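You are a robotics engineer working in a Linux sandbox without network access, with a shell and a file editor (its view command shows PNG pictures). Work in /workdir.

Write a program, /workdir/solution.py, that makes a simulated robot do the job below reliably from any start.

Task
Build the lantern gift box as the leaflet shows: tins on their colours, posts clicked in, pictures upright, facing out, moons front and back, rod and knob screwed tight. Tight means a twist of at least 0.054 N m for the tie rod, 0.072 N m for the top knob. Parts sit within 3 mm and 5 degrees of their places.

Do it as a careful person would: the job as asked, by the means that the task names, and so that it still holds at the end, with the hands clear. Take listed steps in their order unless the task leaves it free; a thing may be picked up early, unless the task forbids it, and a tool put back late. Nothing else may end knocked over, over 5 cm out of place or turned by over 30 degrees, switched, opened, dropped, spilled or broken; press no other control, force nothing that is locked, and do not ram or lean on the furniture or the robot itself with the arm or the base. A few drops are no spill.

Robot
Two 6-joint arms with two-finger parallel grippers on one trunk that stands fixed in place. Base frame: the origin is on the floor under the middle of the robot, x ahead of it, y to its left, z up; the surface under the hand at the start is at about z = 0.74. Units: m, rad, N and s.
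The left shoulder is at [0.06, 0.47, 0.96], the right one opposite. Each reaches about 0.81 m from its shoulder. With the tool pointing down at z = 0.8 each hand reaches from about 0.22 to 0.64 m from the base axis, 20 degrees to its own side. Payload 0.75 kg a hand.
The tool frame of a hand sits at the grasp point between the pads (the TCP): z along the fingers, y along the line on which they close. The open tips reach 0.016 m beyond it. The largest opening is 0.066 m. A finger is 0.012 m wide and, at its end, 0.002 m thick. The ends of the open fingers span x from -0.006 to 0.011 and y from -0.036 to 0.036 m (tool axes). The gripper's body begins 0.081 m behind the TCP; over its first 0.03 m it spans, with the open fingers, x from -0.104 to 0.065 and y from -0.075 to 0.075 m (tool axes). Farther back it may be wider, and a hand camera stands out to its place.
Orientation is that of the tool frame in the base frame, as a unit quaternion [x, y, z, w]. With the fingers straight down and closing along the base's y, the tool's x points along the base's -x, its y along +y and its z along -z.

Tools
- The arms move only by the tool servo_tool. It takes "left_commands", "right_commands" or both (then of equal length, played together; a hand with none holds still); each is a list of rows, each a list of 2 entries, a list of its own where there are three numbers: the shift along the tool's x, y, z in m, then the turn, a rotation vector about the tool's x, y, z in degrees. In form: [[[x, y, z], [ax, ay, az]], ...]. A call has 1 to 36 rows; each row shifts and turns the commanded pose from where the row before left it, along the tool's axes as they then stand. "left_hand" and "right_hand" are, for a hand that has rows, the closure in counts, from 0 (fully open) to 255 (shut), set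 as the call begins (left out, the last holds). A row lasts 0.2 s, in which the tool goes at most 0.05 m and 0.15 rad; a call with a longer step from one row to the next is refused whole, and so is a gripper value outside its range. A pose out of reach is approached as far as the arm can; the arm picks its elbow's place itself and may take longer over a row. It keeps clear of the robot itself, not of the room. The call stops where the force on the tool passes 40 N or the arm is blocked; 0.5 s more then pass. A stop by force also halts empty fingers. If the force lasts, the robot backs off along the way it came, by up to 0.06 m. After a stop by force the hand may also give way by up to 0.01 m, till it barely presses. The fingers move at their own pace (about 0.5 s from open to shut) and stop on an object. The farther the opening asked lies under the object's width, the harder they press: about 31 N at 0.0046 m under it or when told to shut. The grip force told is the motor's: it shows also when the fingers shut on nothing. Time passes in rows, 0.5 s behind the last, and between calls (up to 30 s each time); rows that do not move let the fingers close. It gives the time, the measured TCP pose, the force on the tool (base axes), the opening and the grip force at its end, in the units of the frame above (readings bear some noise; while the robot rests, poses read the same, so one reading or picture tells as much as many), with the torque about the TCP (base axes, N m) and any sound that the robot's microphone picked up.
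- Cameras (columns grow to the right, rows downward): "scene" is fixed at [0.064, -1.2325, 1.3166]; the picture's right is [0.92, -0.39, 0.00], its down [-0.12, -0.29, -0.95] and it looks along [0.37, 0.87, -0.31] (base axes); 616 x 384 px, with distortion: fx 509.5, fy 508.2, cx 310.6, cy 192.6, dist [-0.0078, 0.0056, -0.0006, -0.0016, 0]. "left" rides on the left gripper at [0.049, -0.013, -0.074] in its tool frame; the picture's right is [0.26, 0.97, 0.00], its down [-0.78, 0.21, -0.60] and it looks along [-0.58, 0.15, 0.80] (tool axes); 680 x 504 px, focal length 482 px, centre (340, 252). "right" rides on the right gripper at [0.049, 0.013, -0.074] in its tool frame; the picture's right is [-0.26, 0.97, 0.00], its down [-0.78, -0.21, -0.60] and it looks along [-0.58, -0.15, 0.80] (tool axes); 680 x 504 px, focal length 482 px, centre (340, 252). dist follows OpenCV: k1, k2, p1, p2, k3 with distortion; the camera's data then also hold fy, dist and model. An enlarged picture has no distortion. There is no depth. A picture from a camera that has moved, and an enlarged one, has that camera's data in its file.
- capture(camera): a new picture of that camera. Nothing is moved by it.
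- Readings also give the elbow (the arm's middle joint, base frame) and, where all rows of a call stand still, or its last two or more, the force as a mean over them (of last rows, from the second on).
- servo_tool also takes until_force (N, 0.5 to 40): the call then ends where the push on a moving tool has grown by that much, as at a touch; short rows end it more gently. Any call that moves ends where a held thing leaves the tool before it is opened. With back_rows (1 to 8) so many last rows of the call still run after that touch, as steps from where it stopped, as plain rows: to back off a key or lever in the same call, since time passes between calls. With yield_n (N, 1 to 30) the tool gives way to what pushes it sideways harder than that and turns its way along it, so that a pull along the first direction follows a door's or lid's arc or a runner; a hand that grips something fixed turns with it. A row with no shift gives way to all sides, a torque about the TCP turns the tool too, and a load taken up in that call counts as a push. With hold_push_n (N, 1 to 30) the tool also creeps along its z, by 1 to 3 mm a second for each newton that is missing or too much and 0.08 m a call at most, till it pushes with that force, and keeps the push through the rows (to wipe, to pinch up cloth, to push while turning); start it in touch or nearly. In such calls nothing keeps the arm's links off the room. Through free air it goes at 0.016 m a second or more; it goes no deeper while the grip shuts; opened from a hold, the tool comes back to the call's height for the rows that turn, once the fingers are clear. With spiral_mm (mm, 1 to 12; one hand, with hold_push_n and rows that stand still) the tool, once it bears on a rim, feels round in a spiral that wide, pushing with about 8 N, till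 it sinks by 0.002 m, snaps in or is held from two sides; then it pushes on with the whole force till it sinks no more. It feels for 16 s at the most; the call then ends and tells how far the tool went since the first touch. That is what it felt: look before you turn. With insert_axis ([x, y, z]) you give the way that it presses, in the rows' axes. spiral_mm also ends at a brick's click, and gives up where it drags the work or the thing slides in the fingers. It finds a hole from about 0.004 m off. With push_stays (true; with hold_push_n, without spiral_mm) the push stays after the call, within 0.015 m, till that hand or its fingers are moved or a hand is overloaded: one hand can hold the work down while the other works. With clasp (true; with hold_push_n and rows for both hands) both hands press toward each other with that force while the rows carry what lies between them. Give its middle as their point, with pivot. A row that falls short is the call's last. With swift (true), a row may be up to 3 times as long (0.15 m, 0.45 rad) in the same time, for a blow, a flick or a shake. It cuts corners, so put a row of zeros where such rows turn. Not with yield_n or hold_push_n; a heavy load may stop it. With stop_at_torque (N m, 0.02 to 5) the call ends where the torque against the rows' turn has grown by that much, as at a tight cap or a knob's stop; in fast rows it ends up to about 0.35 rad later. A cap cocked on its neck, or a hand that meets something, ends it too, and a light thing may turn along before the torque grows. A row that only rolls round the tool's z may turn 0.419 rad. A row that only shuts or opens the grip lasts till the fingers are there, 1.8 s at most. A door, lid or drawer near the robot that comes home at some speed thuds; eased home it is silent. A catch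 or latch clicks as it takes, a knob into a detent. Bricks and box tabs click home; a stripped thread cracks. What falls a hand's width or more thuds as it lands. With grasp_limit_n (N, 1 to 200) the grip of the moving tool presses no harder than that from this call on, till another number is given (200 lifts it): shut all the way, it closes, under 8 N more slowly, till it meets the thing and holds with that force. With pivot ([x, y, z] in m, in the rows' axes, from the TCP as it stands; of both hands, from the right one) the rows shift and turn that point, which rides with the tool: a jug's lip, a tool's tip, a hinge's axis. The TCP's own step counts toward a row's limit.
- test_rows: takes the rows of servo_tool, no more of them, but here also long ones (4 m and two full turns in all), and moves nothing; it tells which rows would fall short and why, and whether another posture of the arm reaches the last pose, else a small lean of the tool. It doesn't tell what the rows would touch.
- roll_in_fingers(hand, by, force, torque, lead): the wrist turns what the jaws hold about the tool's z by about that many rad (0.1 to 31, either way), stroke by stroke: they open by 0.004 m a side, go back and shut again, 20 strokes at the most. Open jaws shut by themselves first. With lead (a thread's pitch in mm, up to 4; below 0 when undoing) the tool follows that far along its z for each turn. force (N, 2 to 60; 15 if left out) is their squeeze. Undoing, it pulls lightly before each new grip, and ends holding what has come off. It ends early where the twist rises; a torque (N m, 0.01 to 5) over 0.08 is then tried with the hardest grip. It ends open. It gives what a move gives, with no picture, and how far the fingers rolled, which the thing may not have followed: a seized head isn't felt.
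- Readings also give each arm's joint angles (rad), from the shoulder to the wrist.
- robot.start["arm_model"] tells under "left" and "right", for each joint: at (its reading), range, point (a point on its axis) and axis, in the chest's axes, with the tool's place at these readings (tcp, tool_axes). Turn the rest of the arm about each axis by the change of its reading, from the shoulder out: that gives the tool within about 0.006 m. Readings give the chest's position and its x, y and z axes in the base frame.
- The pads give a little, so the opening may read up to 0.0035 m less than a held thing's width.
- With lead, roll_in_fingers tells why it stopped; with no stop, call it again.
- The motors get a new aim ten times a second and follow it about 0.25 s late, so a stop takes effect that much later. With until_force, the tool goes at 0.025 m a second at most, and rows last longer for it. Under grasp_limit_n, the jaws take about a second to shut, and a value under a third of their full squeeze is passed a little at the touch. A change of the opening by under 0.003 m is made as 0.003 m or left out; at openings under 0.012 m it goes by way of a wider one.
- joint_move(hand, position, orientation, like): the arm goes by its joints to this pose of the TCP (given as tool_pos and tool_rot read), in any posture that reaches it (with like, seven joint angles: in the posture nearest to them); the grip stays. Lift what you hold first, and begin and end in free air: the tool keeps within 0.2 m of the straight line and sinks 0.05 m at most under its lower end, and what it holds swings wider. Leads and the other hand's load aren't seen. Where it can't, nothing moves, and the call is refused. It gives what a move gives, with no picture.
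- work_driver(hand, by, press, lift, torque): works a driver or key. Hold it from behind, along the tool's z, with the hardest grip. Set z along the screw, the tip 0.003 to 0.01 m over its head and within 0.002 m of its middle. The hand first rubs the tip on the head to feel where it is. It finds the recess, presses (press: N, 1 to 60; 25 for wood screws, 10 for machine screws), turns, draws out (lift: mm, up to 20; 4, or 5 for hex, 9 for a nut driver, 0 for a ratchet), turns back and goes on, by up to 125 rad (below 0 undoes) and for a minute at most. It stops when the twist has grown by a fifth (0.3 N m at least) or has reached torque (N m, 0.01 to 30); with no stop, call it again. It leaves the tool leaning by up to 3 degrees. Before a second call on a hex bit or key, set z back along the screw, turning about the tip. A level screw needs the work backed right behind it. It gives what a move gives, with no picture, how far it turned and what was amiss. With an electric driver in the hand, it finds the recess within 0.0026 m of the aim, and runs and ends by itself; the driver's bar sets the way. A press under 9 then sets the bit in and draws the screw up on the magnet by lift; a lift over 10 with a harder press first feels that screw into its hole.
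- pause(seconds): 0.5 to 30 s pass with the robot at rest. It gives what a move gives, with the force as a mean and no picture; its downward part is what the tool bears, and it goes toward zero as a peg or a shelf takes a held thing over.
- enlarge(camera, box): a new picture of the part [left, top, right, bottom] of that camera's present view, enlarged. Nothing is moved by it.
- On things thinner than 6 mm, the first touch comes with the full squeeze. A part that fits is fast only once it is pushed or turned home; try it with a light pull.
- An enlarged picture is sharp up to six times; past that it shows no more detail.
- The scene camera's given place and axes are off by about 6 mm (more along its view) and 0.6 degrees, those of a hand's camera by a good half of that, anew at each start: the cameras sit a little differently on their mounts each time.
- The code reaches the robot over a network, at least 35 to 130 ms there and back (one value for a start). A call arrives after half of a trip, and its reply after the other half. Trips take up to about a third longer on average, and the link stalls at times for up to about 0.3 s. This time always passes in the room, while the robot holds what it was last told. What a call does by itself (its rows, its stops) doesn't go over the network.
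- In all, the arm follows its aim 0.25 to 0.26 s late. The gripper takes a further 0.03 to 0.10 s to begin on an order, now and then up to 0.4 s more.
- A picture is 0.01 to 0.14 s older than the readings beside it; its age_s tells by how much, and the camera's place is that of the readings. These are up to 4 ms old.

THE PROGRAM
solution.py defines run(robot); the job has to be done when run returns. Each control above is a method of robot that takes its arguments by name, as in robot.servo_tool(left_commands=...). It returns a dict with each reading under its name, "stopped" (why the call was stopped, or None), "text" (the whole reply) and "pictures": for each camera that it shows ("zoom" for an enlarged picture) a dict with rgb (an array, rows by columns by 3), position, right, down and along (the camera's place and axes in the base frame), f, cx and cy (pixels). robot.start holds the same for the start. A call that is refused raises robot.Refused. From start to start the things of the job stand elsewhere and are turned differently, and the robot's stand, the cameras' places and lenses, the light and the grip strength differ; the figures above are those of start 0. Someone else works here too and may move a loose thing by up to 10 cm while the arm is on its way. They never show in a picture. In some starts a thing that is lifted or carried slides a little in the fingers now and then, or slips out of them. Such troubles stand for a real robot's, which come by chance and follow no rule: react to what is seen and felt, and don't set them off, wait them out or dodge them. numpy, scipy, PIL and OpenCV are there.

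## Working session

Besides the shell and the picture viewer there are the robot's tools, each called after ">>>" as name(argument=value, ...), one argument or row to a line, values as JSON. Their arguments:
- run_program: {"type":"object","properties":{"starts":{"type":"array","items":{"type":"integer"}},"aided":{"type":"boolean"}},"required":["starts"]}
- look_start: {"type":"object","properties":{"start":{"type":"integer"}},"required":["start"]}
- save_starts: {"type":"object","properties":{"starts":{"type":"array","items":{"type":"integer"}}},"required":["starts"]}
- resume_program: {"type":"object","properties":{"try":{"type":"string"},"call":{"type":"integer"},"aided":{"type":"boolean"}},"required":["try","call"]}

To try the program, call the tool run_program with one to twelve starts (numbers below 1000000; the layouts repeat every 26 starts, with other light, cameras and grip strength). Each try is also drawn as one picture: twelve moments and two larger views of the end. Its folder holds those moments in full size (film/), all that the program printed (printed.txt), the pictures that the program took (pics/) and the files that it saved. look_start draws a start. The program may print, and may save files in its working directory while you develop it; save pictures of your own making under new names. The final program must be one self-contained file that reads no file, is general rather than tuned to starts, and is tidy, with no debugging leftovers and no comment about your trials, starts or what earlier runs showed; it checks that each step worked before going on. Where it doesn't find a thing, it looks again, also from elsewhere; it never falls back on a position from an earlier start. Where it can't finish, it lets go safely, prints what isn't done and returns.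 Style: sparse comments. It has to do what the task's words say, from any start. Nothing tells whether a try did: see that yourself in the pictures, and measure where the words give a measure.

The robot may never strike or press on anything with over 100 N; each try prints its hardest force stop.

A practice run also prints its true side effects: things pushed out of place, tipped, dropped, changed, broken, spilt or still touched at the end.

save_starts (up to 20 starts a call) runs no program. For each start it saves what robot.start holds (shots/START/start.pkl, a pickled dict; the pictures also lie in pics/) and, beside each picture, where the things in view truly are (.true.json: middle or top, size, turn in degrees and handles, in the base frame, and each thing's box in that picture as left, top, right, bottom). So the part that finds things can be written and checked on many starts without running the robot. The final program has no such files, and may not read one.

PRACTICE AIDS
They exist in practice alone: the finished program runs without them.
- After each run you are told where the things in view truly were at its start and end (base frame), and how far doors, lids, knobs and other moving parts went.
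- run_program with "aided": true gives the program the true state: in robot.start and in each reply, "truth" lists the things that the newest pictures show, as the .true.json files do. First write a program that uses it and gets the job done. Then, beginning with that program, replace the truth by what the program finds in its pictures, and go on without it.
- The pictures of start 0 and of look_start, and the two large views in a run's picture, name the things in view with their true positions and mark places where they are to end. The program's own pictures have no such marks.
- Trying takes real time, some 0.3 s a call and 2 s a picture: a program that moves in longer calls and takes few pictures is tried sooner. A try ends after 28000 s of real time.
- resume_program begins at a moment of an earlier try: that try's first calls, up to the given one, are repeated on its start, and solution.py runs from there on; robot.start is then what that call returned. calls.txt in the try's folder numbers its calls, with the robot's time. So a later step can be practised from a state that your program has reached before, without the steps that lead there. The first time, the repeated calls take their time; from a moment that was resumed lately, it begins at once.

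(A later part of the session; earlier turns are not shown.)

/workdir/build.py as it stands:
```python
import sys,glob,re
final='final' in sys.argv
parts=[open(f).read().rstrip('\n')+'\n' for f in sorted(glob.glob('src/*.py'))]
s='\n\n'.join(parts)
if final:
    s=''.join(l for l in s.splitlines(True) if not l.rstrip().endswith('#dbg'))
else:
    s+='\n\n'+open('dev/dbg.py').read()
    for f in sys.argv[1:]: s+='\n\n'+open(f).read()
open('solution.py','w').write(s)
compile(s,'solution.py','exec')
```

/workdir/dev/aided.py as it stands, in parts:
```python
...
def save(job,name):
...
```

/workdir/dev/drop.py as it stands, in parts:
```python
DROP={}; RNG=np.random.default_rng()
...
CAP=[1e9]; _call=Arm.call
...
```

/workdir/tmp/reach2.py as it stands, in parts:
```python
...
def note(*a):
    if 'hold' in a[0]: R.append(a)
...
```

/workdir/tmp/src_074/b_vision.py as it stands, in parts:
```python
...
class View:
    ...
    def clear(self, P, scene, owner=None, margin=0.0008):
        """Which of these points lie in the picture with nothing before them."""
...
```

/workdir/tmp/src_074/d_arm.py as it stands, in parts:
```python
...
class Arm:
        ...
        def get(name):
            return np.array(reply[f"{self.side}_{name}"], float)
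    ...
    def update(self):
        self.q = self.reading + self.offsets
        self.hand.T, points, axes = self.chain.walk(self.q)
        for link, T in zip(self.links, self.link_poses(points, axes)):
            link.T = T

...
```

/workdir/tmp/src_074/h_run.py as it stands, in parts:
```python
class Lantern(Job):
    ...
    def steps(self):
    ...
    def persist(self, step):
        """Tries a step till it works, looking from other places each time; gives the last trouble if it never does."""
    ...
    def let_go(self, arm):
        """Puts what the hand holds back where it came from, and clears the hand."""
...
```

```bash
cd /workdir; cat src/b_vision.py
```

```text
# ---------------------------------------------------------------- edge models

# Colour contrasts: weights on R, G, B whose sum is higher inside an edge than outside.
ANY = np.zeros(3)
RED = np.array([0.7, -0.7, 0.0])
GOLD = np.array([0.0, 0.7, -0.7])
WARM = np.array([0.7, 0.0, -0.7])
BRIGHT = np.full(3, 0.58)
DARK = -BRIGHT
# Colours by hue, its tolerance and the least saturation.
HUES = {"red": (0, 11, 0.42), "orange": (22, 10, 0.45), "gold": (44, 13, 0.42), "green": (130, 25, 0.3),
        "purple": (275, 30, 0.22), "blue": (219, 18, 0.42)}


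class Shape:
    """Convex solids that hide things, and the edges and colours that show in pictures (sizes in mm)."""

    def __init__(self):
        self.solids, self.hulls, self.rows, self.lathes, self.marks, self.holes = [], [], [], [], [], []

    def bore(self, name, floors, top, radius, length=0.0):
        """Holes for parts of this name, which may be drawn out along y."""
        self.holes += [(name, np.array(floor) * MM, (top - floor[2]) * MM, radius * MM, length * MM) for floor in floors]
        return self

    def unsunk(self, P):
        """The points, those in or over a hole raised by its depth."""
        for _, floor, depth, radius, length in self.holes:
            x, y, _ = np.abs(P - floor).T
            P = P + np.outer(np.hypot(x, np.maximum(y - length / 2, 0)) < radius + 0.004, EZ * depth)
        return P

    def mark(self, colour, points, weight=1.0):
        """Points that show a colour or, with a negative weight, don't."""
        self.marks.append((colour, np.array(points, float) * MM, weight))
        return self

    def solid(self, points):
        points = np.asarray(points, float) * MM
        hull = ConvexHull(points)
        self.hulls.append(hull)
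        planes = np.unique(hull.equations.round(7), axis=0)
        middle = (points.min(0) + points.max(0)) / 2
        self.solids.append((planes, middle, np.linalg.norm(points - middle, axis=1).max()))
        return self

    def samples(self, P, tangent, inward, n1, n2, contrast):
        """An edge shows where just one of the faces n1 and n2 looks at the camera."""
        columns = [P * MM, unit(tangent), unit(inward), unit(n1), unit(n2), contrast]
        self.rows.append(np.hstack([np.broadcast_to(c, P.shape) for c in columns]))

    def line(self, a, b, inward, n1, n2=ANY, contrast=ANY):
        a, b = np.array(a, float), np.array(b, float)
        length = norm(b - a)
        trim = min(1.0, 0.2 * length) / length
        t = np.linspace(trim, 1 - trim, int(np.clip(length / 0.7, 4, 120)))[:, None]
        self.samples(a + t * (b - a), b - a, inward, n1, n2, contrast)

    def outline(self, corners, normal, contrast, hole=False):
        corners = np.array(corners, float)
        for a, b in zip(corners, np.roll(corners, -1, 0)):
            inward = np.cross(normal, b - a)
            inward *= np.sign(inward @ (corners.mean(0) - a)) * (-1 if hole else 1)
            self.line(a, b, inward, normal, contrast=contrast)

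    def circle(self, centre, r, contrast, hole=False, normal=EZ, rim=False):
        t = np.linspace(0, 2 * np.pi, int(np.clip(8 * r, 24, 120)), endpoint=False)
        out = np.c_[np.cos(t), np.sin(t), 0 * t]
        inward = -out - normal if rim else out if hole else -out
        self.samples(centre + r * out, np.cross(EZ, out), inward, normal, out if rim else ANY, contrast)

    def band(self, r, z0, z1):
        t = np.linspace(0, 2 * np.pi, 120, endpoint=False)
        out = np.c_[np.cos(t), np.sin(t), 0 * t]
        for z, inward in ((z0, EZ), (z1, -EZ)):
            self.samples(r * out + EZ * z, np.cross(EZ, out), inward, out, ANY, ANY)
        return self

    def box(self, lo, hi, contrast=None):
        self.solid(list(itertools.product(*zip(lo, hi))))
        if contrast is not None:
            for k, s, t in itertools.product(range(3), (0, 1), (0, 1)):
                i, j = (k + 1) % 3, (k + 2) % 3
                a, b = np.array(lo, float), np.array(hi, float)
                a[i] = b[i] = (lo, hi)[s][i]
                a[j] = b[j] = (lo, hi)[t][j]
                n1, n2 = np.eye(3)[i] * (2 * s - 1), np.eye(3)[j] * (2 * t - 1)
                self.line(a, b, -n1 - n2, n1, n2, contrast)
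        return self

    def lathe(self, profile, contrast=None):
        """A convex body of revolution about z, given as (radius, height) pairs."""
        t = np.arange(16) * np.pi / 8
        self.solid(np.vstack([np.c_[r * np.cos(t), r * np.sin(t), 0 * t + z] for r, z in profile]))
        if contrast is not None:
            self.lathes += [(np.array(a) * MM, np.array(b) * MM, contrast) for a, b in zip(profile, profile[1:])]
        return self

    def edges(self, eye):
        """Rows of point, tangent, inward direction and contrast for the edges that face the eye."""
        if len(self.rows) != 1:
            self.rows = [np.vstack(self.rows + [np.zeros((0, 18))])]
        E = self.rows[0]
        view = unit(eye - E[:, :3])
        d1, d2 = (E[:, 9:12] * view).sum(1), (E[:, 12:15] * view).sum(1)
        flat = ~E[:, 12:15].any(1)
        keep = np.where(flat, d1 > 0.12, (d1 > 0) != (d2 > 0))
        out = [np.c_[E[keep, :9], E[keep, 15:]]]
        for (r0, z0), (r1, z1), contrast in self.lathes:
            nr, nz = unit([z1 - z0, r0 - r1])
            c = (nr * r0 + nz * (z0 - eye[2])) / (nr * np.hypot(eye[0], eye[1]) + 1e-12)
            if abs(c) < 0.98:
                length = np.hypot(r1 - r0, z1 - z0) / MM
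                trim = min(1.0 / length, 0.2)
                t = np.linspace(trim, 1 - trim, int(np.clip(length / 0.7, 4, 150)))[:, None]
                for side in (-1, 1):
                    phi = np.arctan2(eye[1], eye[0]) + side * np.arccos(c)
                    radial = np.array([np.cos(phi), np.sin(phi), 0])
                    a, b = r0 * radial + z0 * EZ, r1 * radial + z1 * EZ
                    rest = np.r_[unit(b - a), -nr * radial - nz * EZ, contrast]
                    out.append(np.c_[a + t * (b - a), np.tile(rest, (len(t), 1))])
        return np.vstack(out)

    def skin(self):
        """Points all over the surface, some 8 mm apart."""
        points = []
        for hull in self.hulls:
            for a, b, c in hull.points[hull.simplices]:
                n = int(max(norm(a - b), norm(b - c), norm(c - a)) / 0.005) + 2
                u, v = (x.ravel() / (n - 1) for x in np.indices((n, n)))
                points.append((a + u[:, None] * (b - a) + v[:, None] * (c - a))[u + v < 1.001])
        points = np.vstack(points)
        thinned = points[np.unique(points // 0.008, axis=0, return_index=True)[1]]
        return np.vstack([thinned] + [hull.points[hull.vertices] for hull in self.hulls])

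    def ball(self):
        points = np.vstack([hull.points for hull in self.hulls])
        middle = (points.min(0) + points.max(0)) / 2
        return middle, np.linalg.norm(points - middle, axis=1).max()

    def core(self):
        """The middle of the first and largest solid."""
        return self.solids[0][1]

    def probes(self):
        """Points about the core, within its outline seen along x and just around it, and their weights."""
        _, y, z = np.ptp(self.hulls[0].points, axis=0) / 2
        inner = [(0, a * y, b * z) for a in (-0.6, 0, 0.6) for b in np.linspace(-0.88, 0.88, 7)]
        y, z, steps = y + 0.004 + min(0.35 * y, 0.007), z + 0.004 + min(0.35 * y, 0.007), np.linspace(-0.8, 0.8, 5)
        outer = [p for s in (-1, 1) for t in steps for p in ((0, s * y, t * z), (0, 0.7 * t * y, s * z))]
        return np.array(inner + outer), np.r_[np.full(len(inner), 0.62 / len(inner)), np.full(len(outer), -0.38 / len(outer))]

    def gap(self, P, limit):
        """A lower bound for the distance of the points from the solids, up to a limit."""
        for planes, middle, radius in self.solids:
            near = P[((P - middle) ** 2).sum(1) < (radius + max(limit, 0)) ** 2]
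            if len(near):
                limit = min(limit, (near @ planes[:, :3].T + planes[:, 3]).max(1).min())
        return limit

    def distances(self, P):
        return np.min([(P @ planes[:, :3].T + planes[:, 3]).max(1) for planes, _, _ in self.solids], 0)

    def hides(self, eye, P, margin):
        hidden = np.zeros(len(P), bool)
        D = P - eye
        length = np.linalg.norm(D, axis=1)
        D = D / length[:, None]
        for planes, middle, radius in self.solids:
            m = middle - eye
            along = np.clip(D @ m, 0, length)
            near = np.flatnonzero((m @ m - 2 * along * (D @ m) + along ** 2 < (radius + 0.004) ** 2) & ~hidden)
            if len(near):
                slope = D[near] @ planes[:, :3].T
                slope[np.abs(slope) < 1e-9] = 1e-9
                t = (margin - planes[:, :3] @ eye - planes[:, 3]) / slope
                enter = np.where(slope < 0, t, 0.003).max(1)
                leave = np.where(slope > 0, t, np.inf).min(1)
                hidden[near] = enter < np.minimum(leave, length[near] - max(6 * margin, 0))
        return hidden


class Body:
    """A pose, relative to a parent if it has one, and what is to be seen there."""

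    def __init__(self, name, shape=None, T=None, parent=None):
        self.name, self.shape, self.parent = name, shape, parent
        self.T = np.eye(4) if T is None else T

    @property
    def pose(self):
        return self.T if self.parent is None else self.parent.pose @ self.T

    @property
    def place(self):
        return self.pose[:3, 3]

    @property
    def middle(self):
        return apply(self.pose, self.shape.ball[0])

    def attach(self, parent):
        pose = self.pose
        self.parent, self.T = parent, rigid(pose if parent is None else inv(parent.pose) @ pose)

    def rides_on(self, other):
        return self is other or (self.parent is not None and self.parent.rides_on(other))


class Part(Body):
    """Something to build in. Once taken, it has a grip (the tool's pose on it) and a goal (its pose on the base)."""

    def __init__(self, name, shape, width, slot=None, rack=None):
        self.slot = None if slot is None else frame(np.array(slot) * MM)
        super().__init__(name, shape, self.slot, rack)
        self.width = width * MM
        self.grip = self.goal = self.origin = None
        self.fast, self.turned, self.drags = False, 0.0, []


class View:
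    def __init__(self, picture, camera, blockers=()):
        self.camera, self.rgb, self.blockers = camera, picture["rgb"], blockers
        self.image = cv2.GaussianBlur(self.rgb.astype(np.float32), (0, 0), 0.8)
        self.f, self.centre = picture["f"], np.array([picture["cx"], picture["cy"]]) - 0.5
        self.size = np.array(self.rgb.shape[1::-1])

    def project(self, P):
        C = apply(inv(self.camera.pose), P)
        return C[..., :2] / np.maximum(C[..., 2:], 1e-4) * self.f + self.centre

    def nearness(self, P):
        """How many times larger than usual these points, and the model's flaws, show."""
        return np.clip(0.24 / np.linalg.norm(P - self.camera.place, axis=-1), 1, 4)

    def inside(self, uv, margin=4):
        return ((uv > margin) & (uv < self.size - margin)).all(-1)

    def ray(self, uv):
        uv = np.asarray(uv, float)
        return np.concatenate([(uv - self.centre) / self.f, np.ones_like(uv[..., :1])], -1) @ self.camera.pose[:3, :3].T

    def onto(self, uv, z):
        d, eye = self.ray(uv), self.camera.place
        return eye + d * (z - eye[2]) / np.minimum(d[..., 2:], -1e-6)

    def sample(self, uv, image=None):
        uv = uv.astype(np.float32)
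        return cv2.remap(self.image if image is None else image, uv[..., 0], uv[..., 1], cv2.INTER_LINEAR, borderMode=cv2.BORDER_REPLICATE)

    def tints(self):
        hue, saturation, value = cv2.cvtColor(self.image / 255, cv2.COLOR_RGB2HSV).transpose(2, 0, 1)
        tints = {name: (np.abs(wrap(hue - h, 360)) < within) & (saturation > least) & (value > 0.12)
                 for name, (h, within, least) in HUES.items()}
        white = np.clip(np.log(value / np.median(value[value > 0.26]) + 1e-3) / 0.6, 0, 1) * (saturation < 0.42)
        tints.update(dark=value < 0.26, vivid=tints["orange"] | tints["green"] | tints["purple"],
                     white=white, painted=np.maximum(white, tints["blue"] | tints["gold"]))
        return {name: tint.astype(np.float32) for name, tint in tints.items()}

    def shows(self, colour, P):
        return self.sample(self.project(P)[None], self.tints[colour])[0]

    def unhidden(self, scene, height):
        """The pixels in which nothing known stands before this height."""
        rows, columns = np.mgrid[4:self.size[1]:8, 4:self.size[0]:8]
        free = self.clear(self.onto(np.c_[columns.ravel(), rows.ravel()], height), scene, margin=0.002)
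        free = cv2.resize(free.reshape(rows.shape).astype(np.float32), tuple(self.size))
        free[[0, -1]] = free[:, [0, -1]] = 0
        return free

    def vote(self, colour, blur=2.5):
        return cv2.GaussianBlur(2 * self.tints[colour] - 1, (0, 0), blur)

    def scan(self, marks, scene, stances, places, height):
        """How well colour marks agree with the picture for each stance moved to each place; what is hidden doesn't count."""
        free = self.unhidden(scene, height)
        score = np.zeros((len(stances), len(places)))
        for colour, P, weight in marks:
            vote = weight * free * self.vote(colour)
            for k, T in enumerate(stances):
                score[k] += self.sample(self.project(apply(T, P) + places[:, None]), vote).sum(1)
        return score / sum(abs(weight) * len(P) for _, P, weight in marks)

    def clear(self, P, scene, owner=None, margin=0.0008):
        """Which of these points lie in the picture with nothing before them."""
        free = self.inside(self.project(P))
        for body in [*self.blockers, *scene]:
            i = np.flatnonzero(free)
            if len(i) and body.shape is not None:
                back = inv(body.pose)
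                free[i] = ~body.shape.hides(apply(back, self.camera.place), apply(back, P[i]),
                                            -0.00015 if body is owner else margin)
        return free

    def edges(self, body, scene, spacing=4.0):
        """The body's visible edges: points in its own frame, outward picture normals, contrasts."""
        pose = body.pose
        E = body.shape.edges(apply(inv(pose), self.camera.place))
        P = apply(pose, E[:, :3])
        uv = self.project(P)
        tangent = unit(self.project(P + 1e-4 * E[:, 3:6] @ pose[:3, :3].T) - uv)
        normal = np.c_[-tangent[:, 1], tangent[:, 0]]
        inward = self.project(P + 1e-4 * E[:, 6:9] @ pose[:3, :3].T) - uv
        normal *= np.where((normal * inward).sum(1) > 0, -1, 1)[:, None]
        i = np.flatnonzero(self.inside(uv))
        cells = np.c_[uv[i] // spacing, np.round(normal[i] * 1.2)]
        i = i[np.unique(cells, axis=0, return_index=True)[1]] if len(i) else i
        i = i[self.clear(P[i], scene, body)]
        return E[i, :3], normal[i], E[i, 9:]

    def search(self, uv, normal, contrast, reach):
        """Offsets along the normals to the best edge within reach, and where there is one."""
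        step = 0.5 if reach < 7 else 1.0
        t = np.arange(-np.ceil(reach) - 2, np.ceil(reach) + 2.01, step)
        line = uv[:, None] + t[None, :, None] * normal[:, None]
        side = normal[:, None, ::-1] * [-1, 1]
        profile = sum(self.sample(line + s * side) for s in (-1.6, 0, 1.6)) / 3
        k = int(1 / step)
        change, t = profile[:, :-2 * k] - profile[:, 2 * k:], t[k:-k]
        g = np.where(contrast.any(1)[:, None], (change * contrast[:, None]).sum(2), np.linalg.norm(change, axis=2))
        peak = (g[:, 1:-1] >= g[:, :-2]) & (g[:, 1:-1] > g[:, 2:]) & (g[:, 1:-1] > 4.0)
        score = np.where(peak, np.sqrt(np.abs(g[:, 1:-1])) * np.exp(-0.5 * (t[1:-1] / reach) ** 2), 0)
        best, i = score.argmax(1) + 1, np.arange(len(uv))
        a, b, c = g[i, best - 1], g[i, best], g[i, best + 1]
        return t[best] + 0.5 * step * (a - c) / np.minimum(a - 2 * b + c, -1e-6), peak.any(1)

    def rate(self, bodies, scene, moves, blur):
        """How well the bodies' edges lie on the picture's after each of these moves in the room."""
        rows = [(apply(b.pose, P), n, c) for b in bodies for P, n, c in [self.edges(b, scene, 4.0)]]
        P, normal, contrast = (np.vstack(x)[::1 + sum(len(r[0]) for r in rows) // 400] for x in zip(*rows))
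        if not len(P):
            return np.zeros(len(moves))
        uv = self.project(P @ moves[:, :3, :3].transpose(0, 2, 1) + moves[:, None, :3, 3])
        soft = cv2.GaussianBlur(self.image, (0, 0), blur)
        change = self.sample(uv - 1.3 * blur * normal, soft) - self.sample(uv + 1.3 * blur * normal, soft)
        g = np.where(contrast.any(1), np.maximum((change * contrast).sum(2), 0), 0.5 * np.linalg.norm(change, axis=2))
        return (g / (g + 20)) @ balance(normal)

    def slide(self, bodies, scene, reach, rolls=(0.0,)):
        """The shift (px) and roll about the picture's middle that lay the bodies' edges best on the picture."""
        rows = [(self.project(apply(b.pose, P)), n, c) for b in bodies for P, n, c in [self.edges(b, scene, 6.0)]]
        uv, normal, contrast = (np.vstack(x) for x in zip(*rows))
        if len(uv) < 6:
            return np.zeros(2), 0.0
        k = max(2, int(np.ceil(reach / 24)))
        small = cv2.GaussianBlur(cv2.resize(self.image, None, fx=1 / k, fy=1 / k, interpolation=cv2.INTER_AREA), (0, 0), 0.9)
        r = int(np.ceil(reach / k))
        pad = r + 40
        gx, gy = (np.pad(cv2.Sobel(small, -1, *d) / 4, ((pad, pad), (pad, pad), (0, 0))) for d in ((1, 0), (0, 1)))
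        pick = np.linspace(0, len(uv) - 1, min(len(uv), 350)).astype(int)
        offsets = np.arange(-r, r + 1)
        nearness = np.exp(-0.15 * (offsets[:, None] ** 2 + offsets ** 2) / r ** 2)
        best = (-np.inf, np.zeros(2), 0.0)
        for roll in rolls:
            turn = rot(EZ * roll)[:2, :2]
            at = np.round(((uv[pick] - self.centre) @ turn.T + self.centre + 0.5) / k - 0.5).astype(int) + pad
            total = np.zeros_like(nearness)
            for (x, y), n, c in zip(at, normal[pick] @ turn.T, contrast[pick]):
                window = np.s_[y - r:y + r + 1, x - r:x + r + 1]
                change = -n[0] * gx[window] - n[1] * gy[window]
                if change.shape[:2] == total.shape:
                    g = np.maximum(change @ c, 0) if c.any() else 0.5 * np.linalg.norm(change, axis=2)
                    total += g / (g + 10)
            total *= nearness
            y, x = np.unravel_index(total.argmax(), total.shape)
            if total[y, x] > best[0]:
                best = (total[y, x], np.array([x - r, y - r], float) * k, roll)
        return best[1:]


class Loose:
    """How far a body may be off (mm and degrees along the axes of a pivot frame that rides on it)."""

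    def __init__(self, body, shift, turn, pivot=None):
        self.body = body
        self.sigma = spread(shift, turn)
        self.pivot = np.eye(4) if pivot is None else pivot
        self.start = body.T @ self.pivot

    @property
    def offset(self):
        return untwist(inv(self.start) @ self.body.T @ self.pivot)

    def undo(self):
        self.body.T = rigid(self.start @ inv(self.pivot))

    def guesses(self, views, targets, scene, shift, turn, steps=6, count=1):
        """The body's poses, of a grid around the present one, that suit the pictures best and lie well apart."""
        reach = spread(shift, turn)
        grid = np.array(list(itertools.product(*(np.linspace(-1, 1, 2 * steps + 1) if r else [0.0] for r in reach))))
        moves = np.tile(np.eye(4), (len(grid), 1, 1))
        moves[:, :3, 3] = (grid * reach)[:, :3]
        moves[:, :3, :3] = Rotation.from_rotvec((grid * reach)[:, 3:]).as_matrix()
        pivot = self.body.pose @ self.pivot
        score, poses = 1e-9, []
        for view in views:
            blur = np.clip(0.45 * reach[:3].max() / steps * view.f / norm(view.camera.place - pivot[:3, 3]), 1.2, 8)
            score = score + view.rate(targets, scene, pivot @ moves @ inv(pivot), blur)
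        score = score * (1 - 0.08 * np.linalg.norm(grid, axis=1))
        for _ in range(count):
            poses.append(rigid(self.body.T @ self.pivot @ moves[score.argmax()] @ inv(self.pivot)))
            score[np.abs(grid - grid[score.argmax()]).max(1) < 2.5 / steps] = 0
        return poses

    def hunt(self, *arguments):
        self.body.T, = self.guesses(*arguments)


def balance(normal):
    """Weights by which a few edge points of one direction count nearly as much as many of another."""
    direction = np.round(np.arctan2(*normal.T) / (np.pi / 4)).astype(int) % 8
    return 1 / (np.bincount(direction)[direction] + 8)


def best_fit(views, targets, loose, scene, starts, reaches=(8, 5, 3, 2), strict=0.35, possible=lambda: True):
    """Fits the first of the loose bodies from each of these poses and keeps the best; the first pose has the benefit of doubt."""
    fits = []
    for n, T in enumerate(starts):
        loose[0].start = T @ loose[0].pivot
        for x in loose:
            x.undo()
        fit = Fit(views, targets, loose, scene, reaches)
        fits.append((fit.worth(strict) + (0.3 if n == 0 else 0 if possible() else -np.inf), fit, [x.body.T for x in loose], loose[0].start))
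    _, fit, poses, loose[0].start = max(fits, key=lambda fit: fit[0])
    for x, T in zip(loose, poses):
        x.body.T = T
    fit.fits = best_fit.fits = [round(float(f[0]), 1) for f in fits]  #dbg
    return fit


class Fit:
    """Moves the loose bodies and cameras till the targets' edges lie on those in the views."""

    def __init__(self, views, targets, loose, scene, reaches=(8, 5, 3, 2)):
        self.loose, self.matches = loose, []
        weight = np.concatenate([1 / x.sigma for x in loose])
        self.information = np.diag(weight ** 2)
        for n, reach in enumerate(reaches):
            if n < 2 or n == len(reaches) - 1:
                found = [(v, b) + v.edges(b, scene) for v in views for b in targets]
            self.matches = []
            for view, body, P, normal, contrast in found:
                if len(P):
                    points = apply(body.pose, P)
                    uv, scale = view.project(points), view.nearness(points)
                    offset, ok = view.search(uv, normal * scale[:, None], contrast, reach)
                    goal = uv + (np.where(ok, offset, 1e4) * scale)[:, None] * normal
                    self.matches.append((view, body, P, normal, goal, scale))
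            for share in (0.6, 0.35, 0.22, 0.18):
                self.improve(weight, reach * share)

    def improve(self, weight, slack):
        H = np.diag(weight ** 2)
        g = -weight ** 2 * np.concatenate([x.offset for x in self.loose])
        for view, body, P, normal, goal, scale in self.matches:
            P = apply(body.pose, P)
            miss = ((goal - view.project(P)) * normal).sum(1)
            J = self.slope(view, body, P, normal)
            w = 1 / (1 + (miss / (slack * scale)) ** 2) ** 2 / (scale * max(1.0, 2 * slack)) ** 2
            H += J.T @ (J * w[:, None])
            g += J.T @ (w * miss)
        self.information = H
        for x, step in zip(self.loose, np.linalg.solve(H, g).reshape(-1, 6)):
            x.body.T = rigid(x.body.T @ x.pivot @ twist(step) @ inv(x.pivot))

    def slope(self, view, body, P, normal):
        camera = view.camera.pose
        C = apply(inv(camera), P)
        d = np.c_[normal, -(normal * C[:, :2]).sum(1) / C[:, 2]] * view.f / C[:, 2:]
        d, columns = d @ camera[:3, :3].T, []
        for x in self.loose:
            sign = body.rides_on(x.body) - view.camera.rides_on(x.body)
            T = x.body.pose @ x.pivot
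            columns.append(sign * np.c_[d @ T[:3, :3], np.cross(P - T[:3, 3], d) @ T[:3, :3]])
        return np.hstack(columns)

    def hits(self, bodies=None, view=None):
        """For each body in each view, which of its edge points were found in place, and their normals."""
        return [(np.abs(((goal - v.project(apply(b.pose, P))) * normal).sum(1)) < 0.9 * scale, normal)
                for v, b, P, normal, goal, scale in self.matches if (bodies is None or b in bodies) and view in (None, v)]

    def support(self, bodies=None, view=None):
        """How many edge points were found in place, and their share of those expected."""
        hits = np.concatenate([[]] + [hit for hit, _ in self.hits(bodies, view)])
        return int(hits.sum()), float(hits.sum() / max(len(hits), 1))

    def worth(self, strict):
        return sum(np.where(hit, 1, -strict) @ balance(normal) for hit, normal in self.hits())

    def covariance(self, body):
        i = 6 * [x.body for x in self.loose].index(body)
        return np.linalg.inv(self.information)[i:i + 6, i:i + 6]

    def undo(self):
        for x in self.loose:
            x.undo()
```

```bash
cd /workdir; cat dev/e16.py dev/e23.py; grep -h "slipped from the fingers" runs/0[4-7]*/log.txt | sed -E 's/^\[[0-9]+\] RETRY //; s/:[0-9]+//g; s/, .follow.*//' | sort | uniq -c | sort -rn; grep -h "OUTCOME" runs/06[679]*/log.txt runs/07[01]*/log.txt | grep -v " ok " | cut -c1-150
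```

```text
@guarded
def run(robot):
    dropping(Lantern(robot),range(4,13),0.6,13)
@guarded
def run(robot):
    job=Lantern(robot); steps=job.steps()
    while job.done<21:
        K=job.done; note('STEP',K,steps[K][0]); c=CALLS[0]; CAP[0]=c+(420 if K in(12,19) else 320)
        if 13<=K<=16 and RNG.random()<.2: DROP.update(kind=RNG.choice(['lift','way','late'],p=(.15,.55,.3)))
        if 17<=K<=19 and RNG.random()<(.55,.8,1)[K-17]: DROP.update(kind=RNG.choice(['lift','way'],p=(.1,.9)),share=RNG.uniform(.3,.95))
        armed=dict(DROP)
        try: trouble=job.persist(steps[K][1])
        except Enough: trouble='capped'
        DROP.clear(); CAP[0]=1e9
        if armed or trouble: note('OUTCOME',steps[K][0],armed.get('kind'),trouble or 'ok',CALLS[0]-c)
        if trouble:
            print(steps[K][0],trouble); save(job,f'fail{K}'); break
        job.done+=1; save(job,f'step{job.done}')
    for arm in job.arms: job.let_go(arm)
      7 the tin slipped from the fingers ['place_tin', 'lead_in', 'travel'
      5 the tin slipped from the fingers ['place_tin', 'hold', 'take', 'lift'
      3 <run_path>.Lost: the panel slipped from the fingers
      2 the panel slipped from the fingers ['place_panel', 'regrip', 'travel'
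      2 the knob slipped from the fingers ['place_knob', 'stand_knob', 'take', 'lift'
      2 the knob slipped from the fingers ['place_knob', 'hold', 'take', 'lift'
      1 the tin slipped from the fingers ['place_tin', 'hold', 'stand', 'turn_up', 'take', 'back_off'
      1 the tin slipped from the fingers ['place_tin', 'hold', 'stand', 'turn_up', 'put_down', 'travel'
      1 the tin slipped from the fingers ['place_tin', 'hold', 'regrip', 'grip', 'send', 'call']
      1 the small roof slipped from the fingers ['step', 'place_roof', 'lay_roof', 'travel'
      1 the small roof slipped from the fingers ['step', 'place_roof', 'hold', 'hold', 'take', 'lift'
      1 the small roof slipped from the fingers ['place_roof', 'travel'
      1 the large roof slipped from the fingers ['place_roof', 'travel'
      1 the large roof slipped from the fingers ['place_roof', 'hold', 'take', 'move'
      1 the large roof slipped from the fingers ['place_roof', 'hold', 'take', 'lift'
[1188] OUTCOME the top knob way capped 361
[877] OUTCOME the large roof way a roof is nowhere to be seen 158
[1028] OUTCOME putting the rack back None the base isn't where it was 68
[873] OUTCOME panel 3 way a fallen panel is hemmed in 248
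[828] OUTCOME panel 4 late the base isn't where it was 164
[802] OUTCOME the large roof way a roof is nowhere to be seen 158
[843] OUTCOME the top knob way no way to take the knob 121
[962] OUTCOME the large roof way a roof is nowhere to be seen 315
[1059] OUTCOME the small roof way a roof is nowhere to be seen 315
[992] OUTCOME the small roof way a roof is nowhere to be seen 315
[1176] OUTCOME the top knob way capped 422
[905] OUTCOME the small roof way a roof is nowhere to be seen 276
[1057] OUTCOME the small roof way a roof is nowhere to be seen 291
[1131] OUTCOME the small roof way a roof is nowhere to be seen 314
[974] OUTCOME the small roof way the right arm met something 119
[992] OUTCOME the large roof way a roof is nowhere to be seen 318
```

```bash
cd /workdir; cat > dev/e25.py <<'E'
@guarded
def run(robot):
    job=Lantern(robot); steps=job.steps()
    while job.done<21:
        K=job.done; note('STEP',K,steps[K][0]); c=CALLS[0]; CAP[0]=c+(400 if K in(12,19) else 300)
        if 4<=K<=7 and RNG.random()<.2: DROP.update(kind=RNG.choice(['lift','way'],p=(.3,.7)))
        if 8<=K<=12 and RNG.random()<.05: DROP.update(kind=RNG.choice(['lift','way'],p=(.3,.7)))
        if 13<=K<=16 and RNG.random()<.08: DROP.update(kind=RNG.choice(['lift','way','late'],p=(.15,.55,.3)))
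        if 17<=K<=19 and RNG.random()<(.6,.7,.6)[K-17]: DROP.update(kind=RNG.choice(['lift','way'],p=(.15,.85)),share=RNG.uniform(.25,.95))
        armed=dict(DROP)
        try: trouble=job.persist(steps[K][1])
        except Enough: trouble='capped'
        DROP.clear(); CAP[0]=1e9
        if armed or trouble: note('OUTCOME',steps[K][0],armed.get('kind'),trouble or 'ok',CALLS[0]-c)
        if trouble:
            print(steps[K][0],trouble); save(job,f'fail{K}'); break
        job.done+=1; save(job,f'step{job.done}')
    for arm in job.arms: job.let_go(arm)
E
python build.py dev/aided.py dev/res.py dev/drop.py dev/e25.py
```

```text
(no output)
```

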